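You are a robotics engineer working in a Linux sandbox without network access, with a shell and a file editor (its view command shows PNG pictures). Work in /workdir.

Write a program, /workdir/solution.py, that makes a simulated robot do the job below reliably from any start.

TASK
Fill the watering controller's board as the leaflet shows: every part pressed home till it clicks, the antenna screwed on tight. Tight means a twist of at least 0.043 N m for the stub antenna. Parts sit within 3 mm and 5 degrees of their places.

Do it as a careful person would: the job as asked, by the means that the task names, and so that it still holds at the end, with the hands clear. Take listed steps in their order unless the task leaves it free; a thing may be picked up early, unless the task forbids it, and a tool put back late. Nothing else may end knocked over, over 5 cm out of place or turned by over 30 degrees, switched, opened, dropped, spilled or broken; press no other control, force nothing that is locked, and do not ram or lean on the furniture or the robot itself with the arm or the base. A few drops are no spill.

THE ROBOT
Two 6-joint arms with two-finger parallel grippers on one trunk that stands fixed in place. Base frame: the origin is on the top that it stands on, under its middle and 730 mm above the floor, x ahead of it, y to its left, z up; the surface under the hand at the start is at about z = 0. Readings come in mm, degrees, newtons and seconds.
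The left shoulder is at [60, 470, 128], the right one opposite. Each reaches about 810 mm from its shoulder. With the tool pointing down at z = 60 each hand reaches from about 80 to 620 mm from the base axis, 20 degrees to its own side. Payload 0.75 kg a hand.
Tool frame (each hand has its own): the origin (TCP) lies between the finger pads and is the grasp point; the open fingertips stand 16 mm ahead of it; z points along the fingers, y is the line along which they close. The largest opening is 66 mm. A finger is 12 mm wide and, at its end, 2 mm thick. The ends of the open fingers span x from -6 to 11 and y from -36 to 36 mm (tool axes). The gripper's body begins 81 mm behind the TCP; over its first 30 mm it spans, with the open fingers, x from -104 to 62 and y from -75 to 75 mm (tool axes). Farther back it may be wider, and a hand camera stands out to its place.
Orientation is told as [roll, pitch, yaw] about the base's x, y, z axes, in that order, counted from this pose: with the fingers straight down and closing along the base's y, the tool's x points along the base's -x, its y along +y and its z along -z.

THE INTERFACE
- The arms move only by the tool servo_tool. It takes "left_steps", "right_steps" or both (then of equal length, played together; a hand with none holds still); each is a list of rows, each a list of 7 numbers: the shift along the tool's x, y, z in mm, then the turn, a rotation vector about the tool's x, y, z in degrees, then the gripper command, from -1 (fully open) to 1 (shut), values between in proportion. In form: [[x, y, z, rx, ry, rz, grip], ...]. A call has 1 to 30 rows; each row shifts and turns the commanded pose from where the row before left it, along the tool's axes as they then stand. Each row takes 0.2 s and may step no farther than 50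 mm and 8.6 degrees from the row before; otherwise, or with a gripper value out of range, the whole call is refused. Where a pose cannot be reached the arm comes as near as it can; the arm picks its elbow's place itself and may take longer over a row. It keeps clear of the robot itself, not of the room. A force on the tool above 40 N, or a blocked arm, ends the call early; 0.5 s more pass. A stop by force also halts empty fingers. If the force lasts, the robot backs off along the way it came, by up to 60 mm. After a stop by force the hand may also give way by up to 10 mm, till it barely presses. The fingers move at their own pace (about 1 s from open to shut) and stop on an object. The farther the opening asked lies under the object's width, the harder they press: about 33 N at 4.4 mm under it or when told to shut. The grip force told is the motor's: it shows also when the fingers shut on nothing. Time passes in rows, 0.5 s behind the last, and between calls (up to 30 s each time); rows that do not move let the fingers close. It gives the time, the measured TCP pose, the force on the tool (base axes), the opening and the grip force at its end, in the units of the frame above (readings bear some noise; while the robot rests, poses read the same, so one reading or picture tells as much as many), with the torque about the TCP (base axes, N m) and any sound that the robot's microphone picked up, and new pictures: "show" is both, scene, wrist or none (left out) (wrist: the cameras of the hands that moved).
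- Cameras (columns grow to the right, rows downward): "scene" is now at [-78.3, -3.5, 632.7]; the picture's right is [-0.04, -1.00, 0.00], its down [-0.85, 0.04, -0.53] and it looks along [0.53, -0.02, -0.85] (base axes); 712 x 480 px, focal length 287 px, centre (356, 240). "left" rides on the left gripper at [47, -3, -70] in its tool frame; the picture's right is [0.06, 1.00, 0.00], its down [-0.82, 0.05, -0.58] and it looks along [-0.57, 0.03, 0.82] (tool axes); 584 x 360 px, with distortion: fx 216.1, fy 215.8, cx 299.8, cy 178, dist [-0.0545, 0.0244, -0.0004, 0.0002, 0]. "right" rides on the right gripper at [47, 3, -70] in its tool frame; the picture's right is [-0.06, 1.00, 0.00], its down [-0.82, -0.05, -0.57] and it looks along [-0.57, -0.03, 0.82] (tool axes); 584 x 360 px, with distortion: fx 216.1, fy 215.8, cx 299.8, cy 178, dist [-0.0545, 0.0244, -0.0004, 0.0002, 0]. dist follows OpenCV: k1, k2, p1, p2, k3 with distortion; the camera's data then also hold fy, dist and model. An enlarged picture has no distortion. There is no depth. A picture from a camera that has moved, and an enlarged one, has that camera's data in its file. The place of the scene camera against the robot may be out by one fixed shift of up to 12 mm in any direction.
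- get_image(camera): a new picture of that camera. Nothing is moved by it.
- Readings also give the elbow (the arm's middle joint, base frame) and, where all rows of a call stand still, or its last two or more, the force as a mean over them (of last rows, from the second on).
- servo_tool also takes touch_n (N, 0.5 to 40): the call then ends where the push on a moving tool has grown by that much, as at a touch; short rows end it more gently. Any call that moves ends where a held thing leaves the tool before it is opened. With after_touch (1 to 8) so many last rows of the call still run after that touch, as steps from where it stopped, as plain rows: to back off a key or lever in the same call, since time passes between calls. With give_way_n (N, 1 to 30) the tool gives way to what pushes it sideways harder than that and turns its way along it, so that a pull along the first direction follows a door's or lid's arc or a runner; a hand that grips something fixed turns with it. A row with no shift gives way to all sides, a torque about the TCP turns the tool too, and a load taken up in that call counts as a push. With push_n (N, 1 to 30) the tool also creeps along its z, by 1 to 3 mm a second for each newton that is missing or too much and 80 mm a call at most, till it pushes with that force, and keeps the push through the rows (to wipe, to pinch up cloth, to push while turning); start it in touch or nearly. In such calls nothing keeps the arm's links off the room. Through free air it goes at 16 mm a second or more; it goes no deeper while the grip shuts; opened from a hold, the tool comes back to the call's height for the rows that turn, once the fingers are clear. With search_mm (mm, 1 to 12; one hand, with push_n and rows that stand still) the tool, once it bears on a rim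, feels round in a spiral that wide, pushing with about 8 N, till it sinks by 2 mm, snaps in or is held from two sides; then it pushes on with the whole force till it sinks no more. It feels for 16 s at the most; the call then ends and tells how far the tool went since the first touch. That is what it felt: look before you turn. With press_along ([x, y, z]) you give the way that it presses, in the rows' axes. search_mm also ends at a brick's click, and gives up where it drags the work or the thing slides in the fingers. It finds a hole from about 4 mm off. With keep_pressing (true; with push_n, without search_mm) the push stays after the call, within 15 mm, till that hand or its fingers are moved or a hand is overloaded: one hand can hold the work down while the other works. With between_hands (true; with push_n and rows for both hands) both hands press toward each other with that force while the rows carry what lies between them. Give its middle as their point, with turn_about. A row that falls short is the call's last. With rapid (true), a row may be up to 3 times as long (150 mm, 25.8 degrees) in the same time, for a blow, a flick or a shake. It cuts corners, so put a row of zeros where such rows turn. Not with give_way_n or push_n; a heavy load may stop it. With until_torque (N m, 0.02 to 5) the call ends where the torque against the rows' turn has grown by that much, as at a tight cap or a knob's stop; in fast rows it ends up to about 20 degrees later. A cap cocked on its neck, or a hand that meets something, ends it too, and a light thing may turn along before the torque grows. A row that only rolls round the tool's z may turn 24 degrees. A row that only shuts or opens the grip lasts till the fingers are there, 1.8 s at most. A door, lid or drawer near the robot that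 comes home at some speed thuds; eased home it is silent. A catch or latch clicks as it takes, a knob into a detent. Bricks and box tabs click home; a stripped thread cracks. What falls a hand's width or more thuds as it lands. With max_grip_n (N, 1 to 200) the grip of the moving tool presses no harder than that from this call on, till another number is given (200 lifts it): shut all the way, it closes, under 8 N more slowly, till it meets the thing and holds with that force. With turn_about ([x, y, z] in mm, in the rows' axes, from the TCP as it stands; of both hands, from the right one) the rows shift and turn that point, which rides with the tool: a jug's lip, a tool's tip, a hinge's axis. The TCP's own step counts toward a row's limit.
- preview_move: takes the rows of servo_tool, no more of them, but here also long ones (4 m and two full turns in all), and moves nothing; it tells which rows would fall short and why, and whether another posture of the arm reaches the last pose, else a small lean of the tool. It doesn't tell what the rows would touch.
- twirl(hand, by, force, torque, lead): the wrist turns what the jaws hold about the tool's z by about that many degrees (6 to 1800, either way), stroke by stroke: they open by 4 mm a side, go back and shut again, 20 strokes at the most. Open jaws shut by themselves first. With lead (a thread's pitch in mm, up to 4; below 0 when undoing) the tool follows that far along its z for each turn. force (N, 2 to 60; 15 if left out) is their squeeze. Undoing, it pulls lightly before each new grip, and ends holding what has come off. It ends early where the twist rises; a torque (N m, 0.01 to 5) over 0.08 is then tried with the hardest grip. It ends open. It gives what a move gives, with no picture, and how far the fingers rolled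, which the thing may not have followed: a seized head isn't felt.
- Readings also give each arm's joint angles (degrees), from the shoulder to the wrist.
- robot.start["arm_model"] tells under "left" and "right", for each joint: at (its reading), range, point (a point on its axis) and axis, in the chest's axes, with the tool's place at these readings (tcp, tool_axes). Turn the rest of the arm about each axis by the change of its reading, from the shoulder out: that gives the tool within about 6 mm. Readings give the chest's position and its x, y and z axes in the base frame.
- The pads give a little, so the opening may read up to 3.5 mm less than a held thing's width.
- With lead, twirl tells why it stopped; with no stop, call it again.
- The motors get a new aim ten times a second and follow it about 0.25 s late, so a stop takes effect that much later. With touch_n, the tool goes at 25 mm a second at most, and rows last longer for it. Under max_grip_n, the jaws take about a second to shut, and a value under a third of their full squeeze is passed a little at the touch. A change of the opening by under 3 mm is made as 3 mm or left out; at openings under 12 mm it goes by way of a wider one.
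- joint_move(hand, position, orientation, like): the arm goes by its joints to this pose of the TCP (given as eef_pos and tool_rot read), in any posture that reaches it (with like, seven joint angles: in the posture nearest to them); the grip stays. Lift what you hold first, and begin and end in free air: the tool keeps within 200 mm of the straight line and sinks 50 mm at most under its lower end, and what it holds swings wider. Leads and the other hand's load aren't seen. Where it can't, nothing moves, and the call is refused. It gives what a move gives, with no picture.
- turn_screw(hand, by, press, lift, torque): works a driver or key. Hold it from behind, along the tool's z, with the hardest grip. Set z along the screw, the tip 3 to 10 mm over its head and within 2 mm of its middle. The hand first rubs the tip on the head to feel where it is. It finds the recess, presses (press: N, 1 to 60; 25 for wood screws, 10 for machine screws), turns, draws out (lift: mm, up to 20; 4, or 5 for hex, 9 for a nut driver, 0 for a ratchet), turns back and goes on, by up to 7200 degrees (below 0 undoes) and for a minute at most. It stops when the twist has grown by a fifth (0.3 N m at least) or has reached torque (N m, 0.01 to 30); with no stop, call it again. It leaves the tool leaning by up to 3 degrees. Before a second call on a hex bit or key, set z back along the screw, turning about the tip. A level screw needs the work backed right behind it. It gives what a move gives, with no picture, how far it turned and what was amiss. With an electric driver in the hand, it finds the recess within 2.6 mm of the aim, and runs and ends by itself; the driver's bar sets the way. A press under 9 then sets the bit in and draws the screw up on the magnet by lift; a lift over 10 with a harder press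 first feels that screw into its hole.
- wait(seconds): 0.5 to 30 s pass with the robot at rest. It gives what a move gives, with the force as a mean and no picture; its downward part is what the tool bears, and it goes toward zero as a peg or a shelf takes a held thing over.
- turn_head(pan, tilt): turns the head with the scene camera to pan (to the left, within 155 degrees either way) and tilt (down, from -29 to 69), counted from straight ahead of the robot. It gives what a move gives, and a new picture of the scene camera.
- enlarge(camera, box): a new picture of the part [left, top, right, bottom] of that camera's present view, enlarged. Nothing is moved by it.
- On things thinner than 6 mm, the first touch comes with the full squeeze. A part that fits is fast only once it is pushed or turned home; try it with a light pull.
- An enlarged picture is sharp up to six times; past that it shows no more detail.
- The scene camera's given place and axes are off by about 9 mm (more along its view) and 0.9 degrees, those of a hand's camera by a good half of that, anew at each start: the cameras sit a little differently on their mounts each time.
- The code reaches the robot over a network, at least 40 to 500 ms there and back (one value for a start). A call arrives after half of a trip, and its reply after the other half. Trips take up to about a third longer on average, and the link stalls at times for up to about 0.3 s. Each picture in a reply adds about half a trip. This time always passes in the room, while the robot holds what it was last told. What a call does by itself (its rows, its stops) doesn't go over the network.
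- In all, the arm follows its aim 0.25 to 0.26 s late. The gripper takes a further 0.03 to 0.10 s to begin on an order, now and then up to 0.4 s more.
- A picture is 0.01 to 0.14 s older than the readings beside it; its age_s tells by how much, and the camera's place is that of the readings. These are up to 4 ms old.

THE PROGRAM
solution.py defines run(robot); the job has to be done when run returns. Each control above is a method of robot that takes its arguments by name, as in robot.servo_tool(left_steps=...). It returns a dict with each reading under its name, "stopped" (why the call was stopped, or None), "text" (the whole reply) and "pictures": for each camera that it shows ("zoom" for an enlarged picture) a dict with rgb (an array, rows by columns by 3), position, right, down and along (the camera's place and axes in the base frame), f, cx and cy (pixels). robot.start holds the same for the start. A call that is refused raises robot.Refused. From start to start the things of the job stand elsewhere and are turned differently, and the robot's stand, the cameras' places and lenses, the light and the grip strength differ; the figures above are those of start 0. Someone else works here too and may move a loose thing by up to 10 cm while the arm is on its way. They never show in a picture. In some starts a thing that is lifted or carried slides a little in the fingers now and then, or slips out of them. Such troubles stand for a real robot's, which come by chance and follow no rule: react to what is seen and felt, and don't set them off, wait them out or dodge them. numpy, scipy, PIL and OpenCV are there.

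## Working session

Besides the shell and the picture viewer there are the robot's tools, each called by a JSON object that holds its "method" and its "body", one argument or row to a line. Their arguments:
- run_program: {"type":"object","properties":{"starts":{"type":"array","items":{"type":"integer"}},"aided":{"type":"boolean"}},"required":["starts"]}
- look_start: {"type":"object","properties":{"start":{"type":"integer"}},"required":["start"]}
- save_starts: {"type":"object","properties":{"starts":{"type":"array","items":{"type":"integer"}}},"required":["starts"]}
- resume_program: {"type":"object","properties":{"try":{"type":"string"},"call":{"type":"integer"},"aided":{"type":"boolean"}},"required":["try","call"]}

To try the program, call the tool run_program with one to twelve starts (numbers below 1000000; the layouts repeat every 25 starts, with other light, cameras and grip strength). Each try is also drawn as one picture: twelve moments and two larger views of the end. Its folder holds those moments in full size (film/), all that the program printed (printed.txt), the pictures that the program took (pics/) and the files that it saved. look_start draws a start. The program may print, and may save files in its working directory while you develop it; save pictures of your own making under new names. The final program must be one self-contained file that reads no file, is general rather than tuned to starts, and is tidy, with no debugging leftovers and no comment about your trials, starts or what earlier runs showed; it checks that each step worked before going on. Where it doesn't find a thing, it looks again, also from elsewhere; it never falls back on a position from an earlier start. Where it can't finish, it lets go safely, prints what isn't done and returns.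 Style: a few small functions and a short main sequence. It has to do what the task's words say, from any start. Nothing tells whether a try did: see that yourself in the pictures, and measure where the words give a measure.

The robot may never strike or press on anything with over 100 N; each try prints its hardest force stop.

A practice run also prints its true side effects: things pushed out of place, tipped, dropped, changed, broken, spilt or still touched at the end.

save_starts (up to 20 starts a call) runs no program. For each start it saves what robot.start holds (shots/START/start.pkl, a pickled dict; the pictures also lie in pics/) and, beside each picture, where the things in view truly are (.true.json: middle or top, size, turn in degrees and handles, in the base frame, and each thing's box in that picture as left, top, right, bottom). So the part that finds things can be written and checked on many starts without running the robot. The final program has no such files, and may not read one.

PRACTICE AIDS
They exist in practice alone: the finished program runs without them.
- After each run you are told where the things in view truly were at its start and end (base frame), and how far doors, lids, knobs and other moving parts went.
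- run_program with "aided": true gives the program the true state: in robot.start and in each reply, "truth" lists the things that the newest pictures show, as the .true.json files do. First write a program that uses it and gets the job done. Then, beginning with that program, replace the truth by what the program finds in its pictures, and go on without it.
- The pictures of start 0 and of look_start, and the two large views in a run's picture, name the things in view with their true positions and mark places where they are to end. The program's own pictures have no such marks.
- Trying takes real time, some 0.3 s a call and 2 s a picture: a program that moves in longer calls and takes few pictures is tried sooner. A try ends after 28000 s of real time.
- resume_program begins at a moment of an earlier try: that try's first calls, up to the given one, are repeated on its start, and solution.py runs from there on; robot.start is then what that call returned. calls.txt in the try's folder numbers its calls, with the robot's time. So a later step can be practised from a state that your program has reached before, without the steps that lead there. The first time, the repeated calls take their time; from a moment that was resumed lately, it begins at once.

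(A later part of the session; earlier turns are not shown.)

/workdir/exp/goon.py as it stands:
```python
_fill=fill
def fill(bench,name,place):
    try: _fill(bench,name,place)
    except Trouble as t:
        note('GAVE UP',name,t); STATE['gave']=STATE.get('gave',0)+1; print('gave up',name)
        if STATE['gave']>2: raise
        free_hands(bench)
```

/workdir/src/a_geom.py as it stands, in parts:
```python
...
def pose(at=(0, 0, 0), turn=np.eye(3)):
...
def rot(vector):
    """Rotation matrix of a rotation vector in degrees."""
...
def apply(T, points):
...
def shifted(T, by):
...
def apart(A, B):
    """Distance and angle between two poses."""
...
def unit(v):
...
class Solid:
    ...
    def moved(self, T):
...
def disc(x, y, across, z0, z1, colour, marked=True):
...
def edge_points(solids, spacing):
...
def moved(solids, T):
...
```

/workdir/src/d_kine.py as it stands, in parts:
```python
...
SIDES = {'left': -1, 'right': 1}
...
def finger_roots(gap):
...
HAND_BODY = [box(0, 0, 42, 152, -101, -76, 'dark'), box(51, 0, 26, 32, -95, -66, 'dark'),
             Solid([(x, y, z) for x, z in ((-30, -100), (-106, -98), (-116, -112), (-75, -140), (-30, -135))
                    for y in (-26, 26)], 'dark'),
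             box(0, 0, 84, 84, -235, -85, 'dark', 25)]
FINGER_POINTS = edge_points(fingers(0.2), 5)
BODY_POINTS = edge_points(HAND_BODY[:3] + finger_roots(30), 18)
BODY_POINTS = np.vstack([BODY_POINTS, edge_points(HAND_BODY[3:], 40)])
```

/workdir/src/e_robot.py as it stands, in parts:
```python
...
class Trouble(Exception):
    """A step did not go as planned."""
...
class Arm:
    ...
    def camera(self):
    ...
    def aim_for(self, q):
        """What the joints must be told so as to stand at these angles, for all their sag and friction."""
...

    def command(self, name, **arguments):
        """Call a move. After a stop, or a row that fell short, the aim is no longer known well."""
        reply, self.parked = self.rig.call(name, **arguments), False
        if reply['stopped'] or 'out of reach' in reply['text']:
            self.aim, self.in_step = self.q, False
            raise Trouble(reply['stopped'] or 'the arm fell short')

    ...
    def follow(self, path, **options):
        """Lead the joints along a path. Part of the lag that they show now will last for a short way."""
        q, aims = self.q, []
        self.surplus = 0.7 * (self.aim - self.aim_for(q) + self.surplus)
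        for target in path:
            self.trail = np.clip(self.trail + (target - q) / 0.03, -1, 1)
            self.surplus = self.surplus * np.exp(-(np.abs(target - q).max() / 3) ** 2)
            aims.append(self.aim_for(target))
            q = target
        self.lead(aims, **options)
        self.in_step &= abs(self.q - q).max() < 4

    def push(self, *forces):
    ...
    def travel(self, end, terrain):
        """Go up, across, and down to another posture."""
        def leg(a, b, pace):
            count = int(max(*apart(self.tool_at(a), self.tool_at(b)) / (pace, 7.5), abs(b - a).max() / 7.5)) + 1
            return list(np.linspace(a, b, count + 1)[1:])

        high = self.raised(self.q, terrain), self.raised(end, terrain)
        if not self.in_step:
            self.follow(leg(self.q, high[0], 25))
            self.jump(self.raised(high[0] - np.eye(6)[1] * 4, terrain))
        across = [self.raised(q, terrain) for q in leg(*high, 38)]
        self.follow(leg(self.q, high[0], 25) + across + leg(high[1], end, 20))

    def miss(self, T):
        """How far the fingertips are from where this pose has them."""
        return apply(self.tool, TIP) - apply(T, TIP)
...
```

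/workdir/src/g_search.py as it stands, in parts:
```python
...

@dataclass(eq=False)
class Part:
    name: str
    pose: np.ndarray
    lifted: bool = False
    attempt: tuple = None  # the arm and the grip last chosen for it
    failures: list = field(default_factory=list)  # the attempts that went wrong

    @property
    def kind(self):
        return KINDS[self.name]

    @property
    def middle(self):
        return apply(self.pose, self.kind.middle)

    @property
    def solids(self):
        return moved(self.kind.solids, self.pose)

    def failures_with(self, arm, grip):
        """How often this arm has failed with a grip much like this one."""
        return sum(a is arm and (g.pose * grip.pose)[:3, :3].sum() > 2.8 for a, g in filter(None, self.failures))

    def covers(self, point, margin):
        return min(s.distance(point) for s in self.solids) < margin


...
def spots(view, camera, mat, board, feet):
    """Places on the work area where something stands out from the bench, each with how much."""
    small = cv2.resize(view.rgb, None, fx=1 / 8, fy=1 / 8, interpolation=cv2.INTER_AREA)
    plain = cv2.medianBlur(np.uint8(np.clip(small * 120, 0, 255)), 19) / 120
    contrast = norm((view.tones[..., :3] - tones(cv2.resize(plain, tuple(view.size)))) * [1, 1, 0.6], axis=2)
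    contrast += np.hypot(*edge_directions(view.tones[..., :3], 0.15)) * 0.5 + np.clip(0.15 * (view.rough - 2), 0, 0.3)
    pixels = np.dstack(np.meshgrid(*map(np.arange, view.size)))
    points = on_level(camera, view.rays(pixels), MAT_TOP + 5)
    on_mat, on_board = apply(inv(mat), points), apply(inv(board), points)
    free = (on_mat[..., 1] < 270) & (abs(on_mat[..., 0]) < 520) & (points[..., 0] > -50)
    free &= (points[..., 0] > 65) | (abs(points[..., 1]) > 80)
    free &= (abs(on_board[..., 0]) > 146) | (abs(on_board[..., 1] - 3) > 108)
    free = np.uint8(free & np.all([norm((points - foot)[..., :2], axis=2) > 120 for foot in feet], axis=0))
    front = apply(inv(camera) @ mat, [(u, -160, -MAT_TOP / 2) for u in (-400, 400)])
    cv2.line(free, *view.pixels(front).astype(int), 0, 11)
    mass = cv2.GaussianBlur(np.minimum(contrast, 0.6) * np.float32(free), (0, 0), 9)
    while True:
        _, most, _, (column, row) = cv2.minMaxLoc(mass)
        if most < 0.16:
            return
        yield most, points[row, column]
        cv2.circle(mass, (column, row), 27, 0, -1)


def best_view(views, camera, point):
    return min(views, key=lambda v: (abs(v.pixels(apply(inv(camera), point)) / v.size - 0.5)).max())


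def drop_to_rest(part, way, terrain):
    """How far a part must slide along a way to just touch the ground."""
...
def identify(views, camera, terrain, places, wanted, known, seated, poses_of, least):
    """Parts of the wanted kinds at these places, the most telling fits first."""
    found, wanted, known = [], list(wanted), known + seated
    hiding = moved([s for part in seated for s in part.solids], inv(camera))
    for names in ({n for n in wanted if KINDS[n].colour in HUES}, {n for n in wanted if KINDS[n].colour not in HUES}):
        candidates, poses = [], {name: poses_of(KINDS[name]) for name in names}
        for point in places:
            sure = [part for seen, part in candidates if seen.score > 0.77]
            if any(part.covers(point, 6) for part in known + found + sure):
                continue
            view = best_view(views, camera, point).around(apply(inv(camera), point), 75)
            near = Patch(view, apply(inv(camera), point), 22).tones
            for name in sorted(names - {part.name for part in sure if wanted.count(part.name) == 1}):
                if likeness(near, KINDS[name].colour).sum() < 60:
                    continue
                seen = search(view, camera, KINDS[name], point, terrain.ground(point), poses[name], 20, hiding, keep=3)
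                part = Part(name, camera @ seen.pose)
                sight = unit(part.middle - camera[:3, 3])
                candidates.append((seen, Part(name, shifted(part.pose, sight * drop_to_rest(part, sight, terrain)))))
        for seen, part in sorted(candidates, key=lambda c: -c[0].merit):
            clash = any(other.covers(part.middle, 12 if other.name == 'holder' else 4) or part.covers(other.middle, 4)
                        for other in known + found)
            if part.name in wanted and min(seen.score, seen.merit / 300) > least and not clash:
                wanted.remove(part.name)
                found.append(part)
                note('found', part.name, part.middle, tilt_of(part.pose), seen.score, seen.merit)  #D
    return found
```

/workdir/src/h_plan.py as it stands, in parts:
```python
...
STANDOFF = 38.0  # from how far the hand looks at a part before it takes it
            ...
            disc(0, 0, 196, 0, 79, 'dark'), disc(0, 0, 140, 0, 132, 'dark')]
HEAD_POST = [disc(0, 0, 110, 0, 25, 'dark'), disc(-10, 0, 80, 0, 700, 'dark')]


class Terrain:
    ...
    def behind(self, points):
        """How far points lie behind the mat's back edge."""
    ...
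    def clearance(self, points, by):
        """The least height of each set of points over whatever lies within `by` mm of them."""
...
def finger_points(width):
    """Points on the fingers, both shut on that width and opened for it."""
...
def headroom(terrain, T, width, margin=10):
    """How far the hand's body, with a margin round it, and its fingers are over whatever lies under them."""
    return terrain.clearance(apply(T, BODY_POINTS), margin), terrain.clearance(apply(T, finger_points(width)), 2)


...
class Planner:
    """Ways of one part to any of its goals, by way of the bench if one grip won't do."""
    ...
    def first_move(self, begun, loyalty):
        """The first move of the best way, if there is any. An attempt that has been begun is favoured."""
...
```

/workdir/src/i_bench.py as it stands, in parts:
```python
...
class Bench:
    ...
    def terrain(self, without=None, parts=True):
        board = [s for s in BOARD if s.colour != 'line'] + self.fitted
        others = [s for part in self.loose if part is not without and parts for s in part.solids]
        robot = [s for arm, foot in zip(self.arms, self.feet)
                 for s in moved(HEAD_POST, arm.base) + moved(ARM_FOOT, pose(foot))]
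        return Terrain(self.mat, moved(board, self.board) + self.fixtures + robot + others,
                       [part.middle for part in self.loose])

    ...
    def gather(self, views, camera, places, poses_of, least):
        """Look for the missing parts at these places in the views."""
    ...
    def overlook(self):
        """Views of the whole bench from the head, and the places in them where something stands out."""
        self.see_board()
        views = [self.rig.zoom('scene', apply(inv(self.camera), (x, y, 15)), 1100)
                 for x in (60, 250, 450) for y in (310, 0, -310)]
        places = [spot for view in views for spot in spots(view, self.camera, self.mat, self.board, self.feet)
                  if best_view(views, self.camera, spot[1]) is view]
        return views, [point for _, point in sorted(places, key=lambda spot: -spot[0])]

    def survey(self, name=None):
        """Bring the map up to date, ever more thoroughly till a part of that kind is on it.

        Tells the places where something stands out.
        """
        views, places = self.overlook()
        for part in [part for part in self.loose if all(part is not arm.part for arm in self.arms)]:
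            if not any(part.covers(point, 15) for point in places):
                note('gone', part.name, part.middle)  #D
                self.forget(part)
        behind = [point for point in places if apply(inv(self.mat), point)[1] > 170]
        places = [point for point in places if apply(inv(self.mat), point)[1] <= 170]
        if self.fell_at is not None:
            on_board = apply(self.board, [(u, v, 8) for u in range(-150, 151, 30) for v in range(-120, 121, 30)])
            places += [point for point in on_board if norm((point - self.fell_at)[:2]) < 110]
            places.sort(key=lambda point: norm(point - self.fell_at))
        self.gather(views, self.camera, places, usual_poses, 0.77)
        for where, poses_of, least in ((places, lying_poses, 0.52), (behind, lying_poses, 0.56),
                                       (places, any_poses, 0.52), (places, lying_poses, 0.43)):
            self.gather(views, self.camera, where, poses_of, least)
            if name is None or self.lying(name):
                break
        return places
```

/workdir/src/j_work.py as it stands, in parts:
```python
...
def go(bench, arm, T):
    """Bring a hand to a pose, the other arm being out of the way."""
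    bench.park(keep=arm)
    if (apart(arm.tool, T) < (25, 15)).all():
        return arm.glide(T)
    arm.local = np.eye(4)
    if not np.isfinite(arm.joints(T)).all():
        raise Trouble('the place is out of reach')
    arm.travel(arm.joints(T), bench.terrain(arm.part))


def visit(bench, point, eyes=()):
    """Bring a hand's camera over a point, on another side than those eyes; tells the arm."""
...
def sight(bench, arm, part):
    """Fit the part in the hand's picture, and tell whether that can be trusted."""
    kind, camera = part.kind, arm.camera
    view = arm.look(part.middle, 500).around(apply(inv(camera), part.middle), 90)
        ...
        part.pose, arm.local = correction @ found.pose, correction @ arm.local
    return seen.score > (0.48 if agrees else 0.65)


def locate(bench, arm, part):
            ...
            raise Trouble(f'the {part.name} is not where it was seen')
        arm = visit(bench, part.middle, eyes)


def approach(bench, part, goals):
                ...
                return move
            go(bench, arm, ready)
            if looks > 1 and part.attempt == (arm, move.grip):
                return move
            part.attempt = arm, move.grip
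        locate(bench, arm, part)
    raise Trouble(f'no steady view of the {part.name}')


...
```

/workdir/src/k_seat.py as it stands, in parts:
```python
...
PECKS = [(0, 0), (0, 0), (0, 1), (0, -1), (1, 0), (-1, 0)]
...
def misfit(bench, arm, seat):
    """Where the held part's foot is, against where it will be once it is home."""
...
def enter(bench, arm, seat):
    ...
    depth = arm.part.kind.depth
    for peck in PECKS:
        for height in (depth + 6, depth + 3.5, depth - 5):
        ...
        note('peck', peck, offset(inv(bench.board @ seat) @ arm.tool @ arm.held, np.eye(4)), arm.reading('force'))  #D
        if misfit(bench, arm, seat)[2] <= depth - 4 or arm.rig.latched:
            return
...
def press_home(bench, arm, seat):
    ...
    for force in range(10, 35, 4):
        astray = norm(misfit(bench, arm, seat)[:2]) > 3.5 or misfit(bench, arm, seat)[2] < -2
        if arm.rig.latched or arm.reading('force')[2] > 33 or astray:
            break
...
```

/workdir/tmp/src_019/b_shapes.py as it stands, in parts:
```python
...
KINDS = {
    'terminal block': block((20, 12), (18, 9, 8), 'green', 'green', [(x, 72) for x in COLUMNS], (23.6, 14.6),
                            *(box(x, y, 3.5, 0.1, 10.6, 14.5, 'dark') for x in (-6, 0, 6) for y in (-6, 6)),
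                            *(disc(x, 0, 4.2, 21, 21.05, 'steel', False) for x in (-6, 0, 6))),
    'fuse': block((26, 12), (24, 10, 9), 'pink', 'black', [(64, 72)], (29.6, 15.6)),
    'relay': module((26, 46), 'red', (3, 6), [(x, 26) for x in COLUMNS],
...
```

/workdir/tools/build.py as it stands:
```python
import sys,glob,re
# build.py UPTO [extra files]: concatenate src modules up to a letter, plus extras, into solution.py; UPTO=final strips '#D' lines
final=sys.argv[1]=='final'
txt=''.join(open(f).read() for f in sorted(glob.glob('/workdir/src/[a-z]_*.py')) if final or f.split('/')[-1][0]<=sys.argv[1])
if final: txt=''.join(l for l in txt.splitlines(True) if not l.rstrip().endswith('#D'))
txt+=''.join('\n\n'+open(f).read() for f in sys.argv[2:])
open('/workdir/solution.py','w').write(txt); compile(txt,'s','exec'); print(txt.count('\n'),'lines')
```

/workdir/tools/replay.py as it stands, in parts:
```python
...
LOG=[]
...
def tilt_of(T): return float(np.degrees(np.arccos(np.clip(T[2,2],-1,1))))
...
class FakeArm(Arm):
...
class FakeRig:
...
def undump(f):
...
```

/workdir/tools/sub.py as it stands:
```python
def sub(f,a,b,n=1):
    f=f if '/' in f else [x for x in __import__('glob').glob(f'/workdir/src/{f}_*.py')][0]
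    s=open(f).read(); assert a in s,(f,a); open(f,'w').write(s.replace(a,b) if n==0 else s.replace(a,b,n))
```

```bash
cd /workdir; export OMP_NUM_THREADS=1; cp -r src /tmp/src_024; cat > tmp/ed1.py <<'E'
exec(open('tools/sub.py').read())
# swept body, guard round the antenna
sub('d',"""BODY_POINTS = edge_points(HAND_BODY[:3] + finger_roots(30), 18)
BODY_POINTS = np.vstack([BODY_POINTS, edge_points(HAND_BODY[3:], 40)])""",
"""BODY_POINTS = np.vstack([edge_points(HAND_BODY[:3] + finger_roots(30), 18), edge_points(HAND_BODY[3:], 28)])""")
sub('h','''    """How far the hand's body, with a margin round it, and its fingers are over whatever lies under them."""
    return terrain.clearance(apply(T, BODY_POINTS), margin), terrain.clearance(apply(T, finger_points(width)), 2)''',
'''    """How far the hand's body, also as it draws back, and its fingers are over whatever lies under them."""
    body = apply(T, BODY_POINTS) - np.linspace(0, STANDOFF, 3)[:, None, None] * T[:3, 2]
    return terrain.clearance(body, margin).min(), terrain.clearance(apply(T, finger_points(width)), 2)''')
sub('i',"""        others = [s for part in self.loose if part is not without and parts for s in part.solids]
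""","""        loose = [part for part in self.loose if part is not without and parts]
        others = [s for part in loose for s in part.solids]
        others += [s for part in loose if part.name == 'antenna' for s in moved(ANTENNA_GUARD, part.pose)]
""")
sub('h',"""HEAD_POST = [disc(0, 0, 110, 0, 25, 'dark'), disc(-10, 0, 80, 0, 700, 'dark')]
""","""HEAD_POST = [disc(0, 0, 110, 0, 25, 'dark'), disc(-10, 0, 80, 0, 700, 'dark')]
ANTENNA_GUARD = [disc(0, 0, 24, 50, 67, 'any')]  # room kept round its thin tip
""")
# losing step
sub('e',"""        self.in_step &= abs(self.q - q).max() < 4
""","""        self.in_step &= abs(self.lag).max() < 2.2
""")
sub('e',"""        self.surplus = 0.7 * (self.aim - self.aim_for(q) + self.surplus)
""","""        self.surplus = 0.7 * self.lag
""")
sub('e','''    def command(self, name, **arguments):''','''    @property
    def lag(self):
        """How far the joints stay behind their aims, beyond what sag and friction account for."""
        return self.aim - self.aim_for(self.q) + self.surplus

    def command(self, name, **arguments):''')
sub('e',"""        self.follow(leg(self.q, high[0], 25) + across + leg(high[1], end, 20))
""","""        self.follow(leg(self.q, high[0], 25) + across + leg(high[1], end, 20))
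        if not self.in_step:
            raise Trouble(f'the {self.hand} hand was held up on its way')
""")
sub('j',"    if (apart(arm.tool, T) < (25, 15)).all():","    if arm.in_step and (apart(arm.tool, T) < (25, 15)).all():")
# survey
sub('g',"""    lifted: bool = False
""","""    trust: float = 1.0  # how well it fitted where it was seen
    lifted: bool = False
""")
sub('g',"(points[..., 0] > -50)","(points[..., 0] > -20)")
sub('g',"sure = [part for seen, part in candidates if seen.score > 0.77]","sure = [part for _, part in candidates if part.trust > SURE]")
sub('g',"""                part = Part(name, camera @ seen.pose)
                sight = unit(part.middle - camera[:3, 3])
                candidates.append((seen, Part(name, shifted(part.pose, sight * drop_to_rest(part, sight, terrain)))))
        for seen, part in sorted(candidates, key=lambda c: -c[0].merit):""",
"""                part = Part(name, camera @ seen.pose, min(seen.score, seen.merit / max(KINDS[name].radius ** 2, 300)))
                sight = unit(part.middle - camera[:3, 3])
                part.pose = shifted(part.pose, sight * drop_to_rest(part, sight, terrain))
                candidates.append((seen.merit, part))
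        for merit, part in sorted(candidates, key=lambda c: -c[0]):""")
sub('g',"min(seen.score, seen.merit / 300) > least and not clash","part.trust > least and not clash")
sub('g',"seen.score, seen.merit)  #D","part.trust, merit)  #D")
sub('g',"""@dataclass(eq=False)
class Part:""","""SURE = 0.77  # trust from which a part seen from the head counts as known


@dataclass(eq=False)
class Part:""")
sub('i',"""            if not any(part.covers(point, 15) for point in places):""","""            if part.trust < SURE or not any(part.covers(point, 15) for point in places):""")
sub('i',"""        behind = [point for point in places if apply(inv(self.mat), point)[1] > 170]
        places = [point for point in places if apply(inv(self.mat), point)[1] <= 170]
""","")
sub('i',"""        return views, [point for _, point in sorted(places, key=lambda spot: -spot[0])]
""","""        return views, without_clutter([point for _, point in sorted(places, key=lambda spot: -spot[0])], self.mat)
""")
sub('i',"""        self.gather(views, self.camera, places, usual_poses, 0.77)
        for where, poses_of, least in ((places, lying_poses, 0.52), (behind, lying_poses, 0.56),
                                       (places, any_poses, 0.52), (places, lying_poses, 0.43)):
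            self.gather(views, self.camera, where, poses_of, least)
""","""        self.gather(views, self.camera, places, usual_poses, SURE)
        for poses_of, least in ((lying_poses, 0.52), (any_poses, 0.52), (lying_poses, 0.43)):
            self.gather(views, self.camera, places, poses_of, least)
""")
sub('g','''def best_view(''','''def without_clutter(places, mat):
    """Of the places behind the mat only the lone ones are kept, as the leaflet and more stand there."""
    on_mat = apply(inv(mat), np.reshape(places, (-1, 3)))[:, :2]
    return [point for point, (u, v) in zip(places, on_mat)
            if v < 170 or v < 215 and not ((norm(on_mat - (u, v), axis=1) < 60) & (on_mat[:, 1] > v + 22)).any()]


def best_view(''')
sub('j',"""    return seen.score > (0.48 if agrees else 0.65)
""","""    return seen.score > (0.48 if agrees else 0.65)
""")
sub('j',"""        arm = visit(bench, part.middle, eyes)
""","""        arm = visit(bench, part.middle, eyes)
    part.trust = 1.0
""")
sub('j',"""            go(bench, arm, ready)
            if looks > 1 and part.attempt == (arm, move.grip):
                return move
            part.attempt = arm, move.grip
""","""            begun, part.attempt = part.attempt, (arm, move.grip)
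            go(bench, arm, ready)
            if looks > 1 and part.attempt == begun:
                return move
""")
E
python tmp/ed1.py; cat tools/dev.py | head -30
cat > tmp/t_false.py <<'E'
exec(open('/workdir/tools/replay.py').read())
for run in sys.argv[1:]:
    LOG.clear(); t=time.time()
    b=object.__new__(Bench); b.rig=FakeRig(run); b.arms=[FakeArm(h) for h in SIDES]
    b.camera=b.board=b.mat=b.fell_at=b.holder=None; b.loose,b.seated,b.mistaken=[],[],[]
    views,places=b.overlook(); b.overlook=lambda:(views,list(places)); b.survey('knob')
    real=[(l[1][:4],round(float(l[4]),2)) for l in LOG if l[0]=='found' and l[4]<.66]; miss=b.missing; LOG.clear()
    left=[p for p in places if not any(k.covers(p,6) for k in b.known)]
    identify(views,b.camera,b.terrain(parts=False),places,['knob']*4+['wireless board','soil board','clock board','fuse','relay','terminal block'],b.known,[],lying_poses,0.4)
    print(run,miss,'low',real,'left',len(left),'behind',[apply(inv(b.mat),p)[:2].round().astype(int).tolist() for p in left if apply(inv(b.mat),p)[1]>170],'FALSE',[(l[1][:4],apply(inv(b.mat),l[2])[:2].round().astype(int).tolist(),round(float(l[4]),2)) for l in LOG if l[0]=='found'],round(time.time()-t),flush=True)
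E
(python tmp/t_false.py 024_start70 024_start60 024_start50 024_start57 024_start59 023_start83 023_start65 > tmp/f1.txt 2>&1 &) ; timeout 570 python tmp/t_false.py 024_start67 024_start68 024_start72 024_start74 024_start87 023_start88 023_start60 > tmp/f2.txt 2>&1; cat tmp/f1.txt tmp/f2.txt
```

```text
import sys, glob, pickle, json, time
import numpy as np, cv2
np.set_printoptions(precision=2, suppress=True, linewidth=170)
def load(g, upto='z'):
    for f in sorted(glob.glob('/workdir/src/[a-z]_*.py')):
        if f.split('/')[-1][0]<=upto: exec(compile(open(f).read(), f, 'exec'), g)
def draw(g, view, rgb, solids, T, hiding=(), col=(0,255,255), img=None):
    im=np.ascontiguousarray(rgb.copy()) if img is None else img
    e=g['find_edges'](view,solids,T,list(hiding),3,4)
    if e is not None:
        tr=g['match_edges'](view,e,T,.8)[1]
        for p,t in zip(e.pixels,tr):
            cv2.circle(im,(int(p[0]*16),int(p[1]*16)),12,col if t>.5 else (255,0,0),-1,cv2.LINE_AA,4)
    return im
024_start70 [] low [('knob', 0.63)] left 146 behind [] FALSE [('soil', [-244, -146], 0.58), ('knob', [-92, 187], 0.5), ('knob', [-321, -155], 0.46), ('knob', [-495, 189], 0.42), ('knob', [-350, -147], 0.42)] 108
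024_start60 [] low [('cloc', 0.57)] left 157 behind [[-507, 202], [254, 196]] FALSE [('soil', [-326, -148], 0.5), ('knob', [-119, 193], 0.49), ('knob', [-245, -146], 0.48), ('knob', [-338, -170], 0.43), ('knob', [-354, -148], 0.42)] 119
024_start50 [] low [('wire', 0.63), ('knob', 0.58)] left 90 behind [] FALSE [('wire', [-155, 199], 0.51), ('soil', [-246, -146], 0.57), ('knob', [-300, 199], 0.44), ('knob', [135, 197], 0.42), ('knob', [-358, -147], 0.42)] 185
024_start67 [] low [('knob', 0.62), ('knob', 0.6)] left 127 behind [] FALSE [('wire', [-148, 204], 0.49)] 224
024_start68 [] low [] left 155 behind [[-517, 209]] FALSE [('soil', [-357, -150], 0.43)] 111
024_start72 [] low [('knob', 0.65)] left 95 behind [] FALSE [('wire', [-148, 202], 0.51), ('soil', [-244, -146], 0.55), ('knob', [-355, -148], 0.45), ('knob', [-278, -147], 0.45), ('knob', [-322, -147], 0.42)] 105
024_start74 [] low [] left 111 behind [] FALSE [('wire', [-151, 199], 0.61), ('knob', [-501, 181], 0.45), ('knob', [-355, -147], 0.44), ('knob', [-98, 184], 0.43), ('knob', [-300, 199], 0.4)] 125
```

```bash
cd /workdir; export OMP_NUM_THREADS=1; python tmp/t_beh.py 024_start74 024_start70; cat tmp/f1.txt tmp/f2.txt | tail -n +1 | cut -c1-400 | grep -v "start70\|start60 .*119\|start50\|start67\|start68\|start72\|start74"
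```

```text
(no output)
```

View /workdir/tmp/m.png

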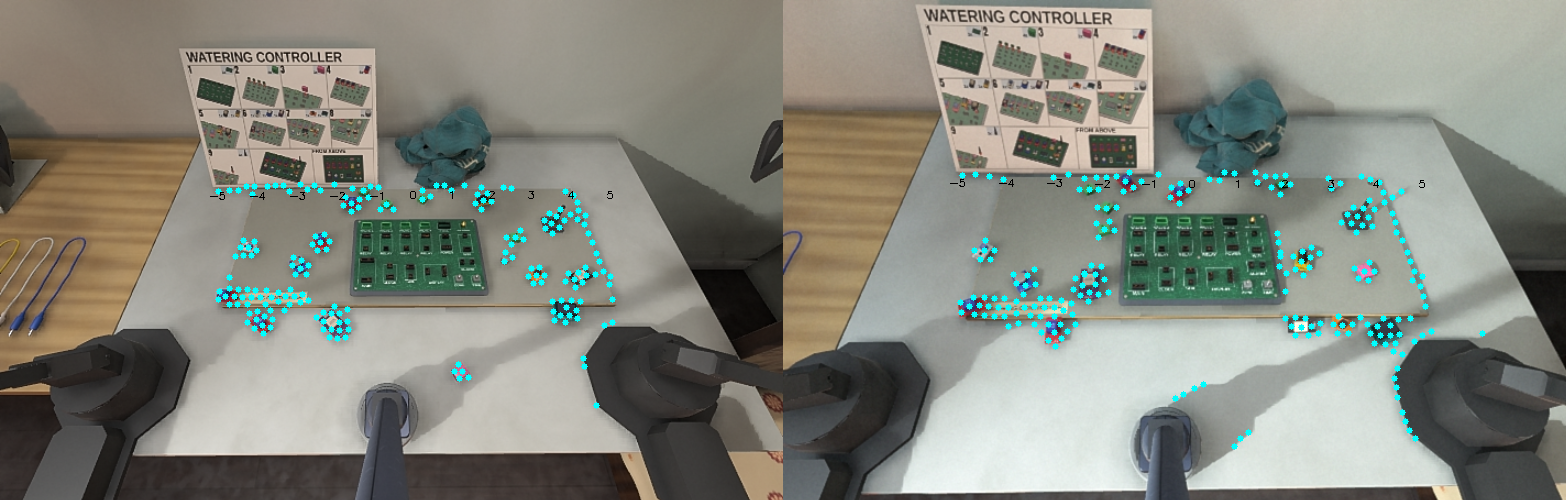

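```bash
cd /workdir; export OMP_NUM_THREADS=1; pkill -f t_false; cat > tmp/ed2.py <<'E'
exec(open('tools/sub.py').read())
sub('g',"""                candidates.append((seen.merit, part))
""","""                if terrain.behind(part.middle) < 15 or norm((part.middle - point)[:2]) < 15:
                    candidates.append((seen.merit, part))
""")
E
python tmp/ed2.py; python tmp/home_stats.py 'runs/02[34]_*' | cut -c1-260; cat tmp/home_stats.py; grep -h -A12 "===== fuse" runs/024_start87/log.txt | head -5; grep -h "peck\|wiggled\|TROUBLE\|push\|home" runs/024_start87/log.txt | sed -n '/^1[5-9][0-9] \|^2[0-4][0-9] /p' | cut -c1-150 | head -50
```

```text
[]
import re,glob,sys,numpy as np,collections
np.set_printoptions(precision=1,suppress=True,linewidth=200)
D=collections.defaultdict(list)
for d in sorted(glob.glob('runs/'+sys.argv[1])):
    for l in open(d+'/log.txt'):
        if '=====' in l: name=l.split('===== ')[1][:4]
        if ' gripped ' in l: tot=np.zeros(3); pk=[]
        v=lambda: np.array(re.search(r'\[(.*?)\]',l)[1].split(),float)
        if ' held ' in l and '[' in l and 'reply' not in l and 'TROUBLE' not in l: tot=tot+v()[:3]
        if ' peck ' in l: pk.append(float(re.findall(r'\[(.*?)\]',l)[1].split()[2]))
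        if ' home ' in l: D[name].append((tot@[.46,0,-.89],pk[-1],v()[2],len(pk),d[-2:]))
for n,x in D.items():
    a=np.array([r[:4] for r in x]); print(n,len(a),'toward cam',a[:,0].mean().round(1),a[:,0].std().round(1),'peck z',a[:,1].mean().round(1),a[:,1].std().round(1),a[:,1].max(),'home z',a[:,2].mean().round(1),a[:,2].std().round(1),a[:,2].min(),'pecks',np.bincount(a[:,3].astype(int))[1:],'corr',np.corrcoef(a[:,0],a[:,2])[0,1].round(2))
print([(round(r[0],1),r[2],r[4]) for r in D['fuse']])
197 357s ===== fuse [64. 72.] [  70.2 -258.3    6.3]
197 357s plan right 487 21.00 lean 0.52 0.00 to [ 317.2 -271.1   17.1] 90.00 cost 17.28
199 364s sight fuse 0.76 658.58 moved [-1.1  1.9  0.6] 1.95 tilt 91.22 drop 0.50 #35
199 364s plan right 487 21.00 lean 1.24 0.00 to [ 317.2 -271.1   17.1] 90.00 cost 15.42
202 368s at part [-0.2 -0.3 -0.6]
166 302s   wiggled [-0.1 -0.6  2.2] [ 1.4 -2.1  2.1]
166 302s peck [0. 0.] [-0.1 -0.6  2.2  0.2  0.2  0.2] [ 1.4 -2.1  2.1]
167 303s push 10 [-0.4 -0.7  1.8] [ 7.9 14.3 12.4]
168 304s push 14 [-0.6 -0.8  1.7] [ 7.7 14.3 16.6]
169 305s push 18 [-0.5 -1.   1.1] [ 7.7 13.1 20.1]
170 306s push 22 [-0.9 -0.8  0. ] [ 9.6 16.  23.6]
170 306s home [-0.9 -0.8  0.  -0.2  1.   0.2]
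192 351s   wiggled [-0.5 -0.6  2.2] [-0.8 -2.5  3.7]
192 351s peck [0. 0.] [-0.5 -0.6  2.2 -0.7  0.5 -0.3] [-0.8 -2.5  3.7]
193 352s push 10 [-0.5 -0.7  1.5] [-2.9 -6.6 13.6]
194 353s push 14 [-0.7 -0.8  0.4] [-2.4 -8.1 17.9]
194 353s home [-0.7 -0.8  0.4 -2.1  0.9 -1. ]
231 418s   wiggled [-0.2 -0.5  8. ] [0.9 1.8 7.2]
232 421s   wiggled [-0.3 -0.8  5.9] [ 4.5  9.9 11.2]
232 421s peck [0. 0.] [-0.3 -0.8  5.9 -0.3  0.9 -0.1] [ 4.5  9.9 11.2]
239 432s   wiggled [-0.  -0.5  7.6] [3.  5.  7.7]
240 436s   wiggled [-0.1 -0.8  5.7] [ 4.5  4.9 10.4]
240 436s peck [0. 0.] [-0.1 -0.8  5.7  0.4  0.5 -0.3] [ 4.5  4.9 10.4]
247 446s   wiggled [ 0.1 -1.   7.6] [0.9 1.4 6.7]
248 450s   wiggled [-0.1 -0.8  5.7] [ 3.7  6.1 11.7]
248 450s peck [0. 1.] [-0.1 -0.8  5.7 -0.2  0.5 -0.2] [ 3.7  6.1 11.7]
```

```bash
cd /workdir; export OMP_NUM_THREADS=1; python tmp/home_stats.py '02[234]_*' | cut -c1-420; sed -n '/^22[2-9] \|^23[0-3] \|^2[5-9][0-9] /p' runs/024_start87/log.txt | grep -v "  step\|sight" | cut -c1-130 | head -60
```

```text
term 60 toward cam 1.1 1.0 peck z 2.3 0.7 3.8 home z 0.5 0.7 -1.5 pecks [57  2  1] corr 0.54
rela 60 toward cam 0.5 0.7 peck z 2.2 0.6 3.8 home z 0.6 0.4 -0.7 pecks [59  1] corr 0.44
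wire 14 toward cam 0.4 0.6 peck z 2.5 0.6 3.5 home z 0.7 0.3 0.2 pecks [13  1] corr 0.27
powe 15 toward cam 0.5 0.7 peck z 2.2 0.8 3.5 home z 0.6 0.3 0.0 pecks [15] corr 0.36
soil 15 toward cam 0.9 0.8 peck z 2.9 0.8 3.9 home z 1.3 0.8 0.0 pecks [14  1] corr 0.54
cloc 15 toward cam 0.6 0.6 peck z 2.1 0.8 3.5 home z 0.4 0.5 -0.8 pecks [15] corr -0.08
main 15 toward cam 0.5 0.6 peck z 2.2 0.7 3.3 home z 0.4 0.2 0.1 pecks [15] corr 0.42
alar 15 toward cam 0.6 0.7 peck z 2.8 0.6 4.0 home z 0.8 0.4 0.0 pecks [15] corr 0.64
disp 15 toward cam 0.5 0.7 peck z 2.4 1.0 3.9 home z 0.2 0.4 -0.2 pecks [14  1] corr -0.09
knob 30 toward cam -0.4 1.0 peck z 3.1 1.7 5.2 home z -2.1 0.6 -3.2 pecks [29  1] corr 0.29
fuse 13 toward cam 1.5 0.6 peck z 3.8 1.4 4.8 home z 0.3 0.6 -0.5 pecks [13] corr 0.08
[(np.float64(2.6), np.float64(0.4), '60'), (np.float64(1.0), np.float64(0.5), '65'), (np.float64(1.9), np.float64(-0.3), '83'), (np.float64(1.5), np.float64(0.0), '88'), (np.float64(0.8), np.float64(0.3), '50'), (np.float64(1.6), np.float64(0.7), '57'), (np.float64(1.9), np.float64(-0.1), '60'), (np.float64(2.1), np.float64(-0.5), '67'), (np.float64(1.4), np.float64(0.2), '68'), (np.float64(2.3), np.float64(2.0), '70
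222 399s held 0.86 [ 0.3 -0.  -0.7  0.1  0.  -0.1] gap 24.80 #39
225 408s held 0.90 [ 0.4  0.  -0.8 -0.   0.  -0. ] gap 24.80 #40
225 408s seat 0.83 279.94 [-0.5  0.2  0.7  0.2  0.4  0. ] #41
227 410s held 0.91 [ 0.3  0.1 -0.4 -0.1 -0.  -0. ] gap 24.80 #42
227 410s seat 0.84 318.48 [-0.  -0.2  0.3 -0.   0.3 -0. ] #43
231 418s   wiggled [-0.2 -0.5  8. ] [0.9 1.8 7.2]
232 421s   wiggled [-0.3 -0.8  5.9] [ 4.5  9.9 11.2]
232 421s peck [0. 0.] [-0.3 -0.8  5.9 -0.3  0.9 -0.1] [ 4.5  9.9 11.2]
251 452s held 0.92 [-0.   0.   0.  -0.1 -0.  -0. ] gap 24.80 #48
251 452s seat 0.84 310.80 [-0.2 -0.1 -0.1  0.1  0.1  0. ] #49
255 460s   wiggled [-0.2 -0.9  7. ] [1.9 2.9 6.9]
256 464s   wiggled [-0.4 -0.9  5.4] [ 2.6  3.2 11.1]
256 464s peck [ 0. -1.] [-0.4 -0.9  5.4 -0.1  0.5  0.2] [ 2.6  3.2 11.1]
259 467s held 0.91 [ 0.   0.   0.1 -0.1  0.  -0. ] gap 24.80 #50
259 467s seat 0.84 325.78 [-0.1  0.2  0.2  0.   0.   0. ] #51
263 475s   wiggled [ 0.1 -0.7  6.7] [ 0.6 -0.9  6. ]
264 478s   wiggled [-0.  -0.9  5.5] [ 3.3  3.2 10.4]
264 478s peck [1. 0.] [-0.  -0.9  5.5 -0.1  0.6  0.6] [ 3.3  3.2 10.4]
267 481s held 0.92 [ 0.   0.  -0.  -0.1  0.  -0. ] gap 24.80 #52
267 481s seat 0.84 324.70 [ 0.  -0.   0.1 -0.   0.  -0. ] #53
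271 489s   wiggled [ 0.1 -0.5  7.9] [2.4 5.7 8.1]
272 493s   wiggled [-0.  -0.6  5.5] [3.5 3.3 9. ]
272 493s peck [-1.  0.] [-0.  -0.6  5.5  0.   0.4 -0.7] [3.5 3.3 9. ]
275 495s held 0.91 [ 0.1  0.  -0.2 -0.  -0.  -0.1] gap 24.80 #54
275 495s seat 0.82 312.88 [-0.   0.  -0.3 -0.   0.  -0.1] #55
275 495s TROUBLE the fuse does not go into its socket
280 505s board 0.79 [301.6  -9.2  24.1]
291 520s held 0.88 [-0.8 -0.1  1.2 -0.1 -0.   0.1] gap 24.80 #56
294 524s put [-1.7 -0.9  1.   0.  -0.1  0.1] [-2.6  1.6  9.4]
297 528s ===== fuse [64. 72.] [ 312.  -262.    21.6]
297 528s plan right 249 12.00 lean 0.00 0.00 to [373.2 -73.6  24. ] 0.00 cost 0.90
299 532s plan right 249 12.00 lean 0.24 0.00 to [373.2 -73.6  24. ] 0.00 cost -1.10
```

```bash
cd /workdir; export OMP_NUM_THREADS=1; cat > tmp/t_rim.py <<'E'
import re,glob,numpy as np
for d in sorted(glob.glob('runs/02[0-4]_*')):
    pk=[];out=[]
    for l in open(d+'/log.txt'):
        if '=====' in l:
            if len(pk)>1: out.append((name,pk))
            name=l.split('===== ')[1][:4]; pk=[]
        if ' peck ' in l: x=np.array(re.findall(r'\[(.*?)\]',l)[1].split(),float); pk.append(float(x[2]))
    if out: print(d[6:],out)
E
python tmp/t_rim.py | cut -c1-420
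```

```text
20_start52 [('cloc', [8.6, 8.7, 8.5, 8.9, 8.9, 8.8])]
20_start53 [('term', [8.5, 3.4])]
20_start58 [('term', [5.5, 5.1, 5.1, 5.9, 6.8, 6.6]), ('term', [5.3, 7.9, 6.9, 5.1, 5.8, 6.0])]
20_start63 [('term', [7.7, 2.2])]
23_start60 [('term', [6.6, 7.0, 2.7]), ('term', [7.5, 2.0]), ('term', [17.0, 16.7, 16.9, 17.7, 10.6, 8.9])]
23_start65 [('term', [6.8, 2.4])]
23_start83 [('fuse', [8.9, 8.1, 7.6, 8.4, 8.1, 8.3])]
24_start50 [('fuse', [5.1, 5.7, 6.0, 5.6, 5.5, 5.0])]
24_start60 [('rela', [4.8, 2.1]), ('wire', [8.8, 2.5]), ('soil', [5.4, 3.8]), ('disp', [8.8, 1.5]), ('knob', [9.0, 1.4])]
24_start87 [('fuse', [5.9, 5.7, 5.7, 5.4, 5.5, 5.5])]
```

```bash
cd /workdir; export OMP_NUM_THREADS=1; cat > tmp/ed3.py <<'E'
exec(open('tools/sub.py').read())
sub('k',"    for peck in PECKS:","    for tries, peck in enumerate(PECKS):")
sub('k',"[2] <= depth - 4 or arm.rig.latched:","[2] <= depth - (2.2 if tries else 3) or arm.rig.latched:")
sub('k',"misfit(bench, arm, seat)[2] < -2\n","misfit(bench, arm, seat)[2] < -4.5\n")
E
python tmp/ed3.py
cat > tmp/t_plan3.py <<'E'
exec(open('/workdir/tools/replay.py').read())
def play(b,tag):
    out=[]; t=time.time()
    for name,kind in KINDS.items():
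        for place in kind.seats:
            goals=[b.board@pose((*place,kind.sits),rot([0,0,a])) for a in kind.turns]
            part=None
            for part in sorted([p for p in b.loose if p.name==name],key=lambda p:-p.middle[1]):
                s=''; p0=part.middle
                for _ in range(5):
                    LOG.clear(); m=Planner(b.arms,b.terrain(part),part,goals).first_move(None,0)
                    if m is None: break
                    s+=f'{m.arm.hand[0]}{LOG[-1][-1]:.0f}'
                    if m.final: break
                    part.pose=m.target
                if m is None: out.append(f'{name[:4]}FAIL{s}{p0[:2].round()}'); continue
                if len(s)>3 or float(s[1:])>6: out.append(f'{name[:4]}:{s}')
                break
            if part: b.loose.remove(part)
            b.seated.append(Part(name,pose((*place,kind.sits))))
    print(tag,round(time.time()-t),'s',' '.join(out),flush=True)
for run in sys.argv[1:]: play(undump(sorted(glob.glob(f'runs/{run}/bench_*.pkl'),key=lambda f:int(f.split('_')[-1][:-4]))[0]),run[2:])
E
(python tmp/t_plan3.py 024_start59 024_start60 024_start50 024_start57 023_start83 023_start65 020_start52 020_start53 > tmp/f1.txt 2>&1 &) ; timeout 570 python tmp/t_plan3.py 024_start67 024_start68 024_start72 024_start74 024_start87 023_start88 022_start5 > tmp/f2.txt 2>&1; sleep 20; cat tmp/f1.txt tmp/f2.txt
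```

```text
4_start59 39 s term:l10 term:l17l6 term:r18r7 term:r14r6 fuse:r7 rela:l17l7 cloc:l14l2
4_start60 54 s term:l15l6 term:l15l6 term:r15r6 term:r15r6 fuse:r15r6 soil:l15l3 knob:r19r9r0
4_start50 38 s term:l14l6 term:r10 term:r16r7 term:r16r6 rela:l22l12r2
4_start57 27 s term:l13 term:r10 term:r15r6 fuse:r18r7 soil:l18l3
3_start83 15 s term:l16l6 term:r15r6 term:r15r6 fuse:r7
4_start67 16 s term:l8 term:r16r7 term:r10 term:r9 fuse:r17r7
4_start68 19 s term:l8 term:r8 term:r16r6 term:r9 fuse:r9 soil:l13l1
4_start72 16 s term:l9 term:l14l6 term:r17r8 term:r16r7 fuse:r9
4_start74 16 s term:l16l6 term:l16r6 term:r9 term:r14r6
4_start87 42 s term:l15l6 term:r18l8 term:r14r6 term:r9 fuse:r17r6 wire:r25r14r2 cloc:l7
3_start88 11 s term:l8 term:r15r6 term:r12 term:r14r6 fuse:r9
2_start5 36 s term:l15l6 term:l15l6 term:r15r6 term:r15r6 fuse:r16r6 soil:l10r1 alar:r7
```

```bash
cd /workdir; export OMP_NUM_THREADS=1; cat > tmp/t_ant.py <<'E'
exec(open('/workdir/tools/replay.py').read())
b=undump(sorted(glob.glob('runs/024_start57/bench_*.pkl'),key=lambda f:int(f.split('_')[-1][:-4]))[0])
b.loose=[]; b.seated=[Part(n,pose((*p,k.sits))) for n,k in KINDS.items() for p in k.seats if n!='antenna']
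for name in ('antenna','knob'):
  kind=KINDS[name]; print([(round(tilt_of(T)),round(m)) for T,m in kind.rests])
  for at in ((300,-250,11),(120,-100,0),(450,-100,11)):
    for T,_ in kind.rests:
      for turn in (0,130,250):
        P=shifted(pose(turn=rot([0,0,turn]))@T,at); part=Part(name,P); b.loose=[part]; s=''
        goals=[b.board@pose((*kind.seats[0],kind.sits),rot([0,0,a])) for a in kind.turns]
        for _ in range(5):
            LOG.clear(); m=Planner(b.arms,b.terrain(part),part,goals).first_move(None,0)
            if m is None: s+='FAIL'; break
            s+=f'{m.arm.hand[0]}{LOG[-1][-1]:.0f}({tilt_of(m.target):.0f})'
            if m.final: break
            part.pose=m.target
        print(round(tilt_of(T)),s,end=' | ',flush=True)
        if abs(T[2,2])>.9: break
    print()
E
timeout 550 python tmp/t_ant.py
```

```text
[(0, 19), (94, 7), (180, 6)]
0 r0(0) | 94 r12(0)r0(0) | 94 r11(0)r0(0) | 94 r12(0)r0(0) | 180 r23(94)r11(0)r0(0) | 
0 r0(0) | 94 r27(94)r11(0)r0(0) | 94 r20(94)r11(0)r0(0) | 94 r20(94)r10(0)r0(0) | 180 r24(94)r11(0)r0(0) | 
0 r0(0) | 94 r21(94)r11(0)r0(0) | 94 r13(0)r0(0) | 94 r28(94)r11(0)r0(0) | 180 FAIL | 
[(0, 49), (90, 7), (180, 49)]
0 FAIL | 90 FAIL | 90 FAIL | 90 FAIL | 180 FAIL | 
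0 FAIL | 90 FAIL | 90 FAIL | 90 FAIL | 180 FAIL | 
0 FAIL | 90 FAIL | 90 FAIL | 90 FAIL | 180 FAIL | 
```

```bash
cd /workdir; python tools/build.py z exp/debug.py exp/goon.py; python -c "import ast;ast.parse(open('solution.py').read())"
```

```text
1978 lines
```

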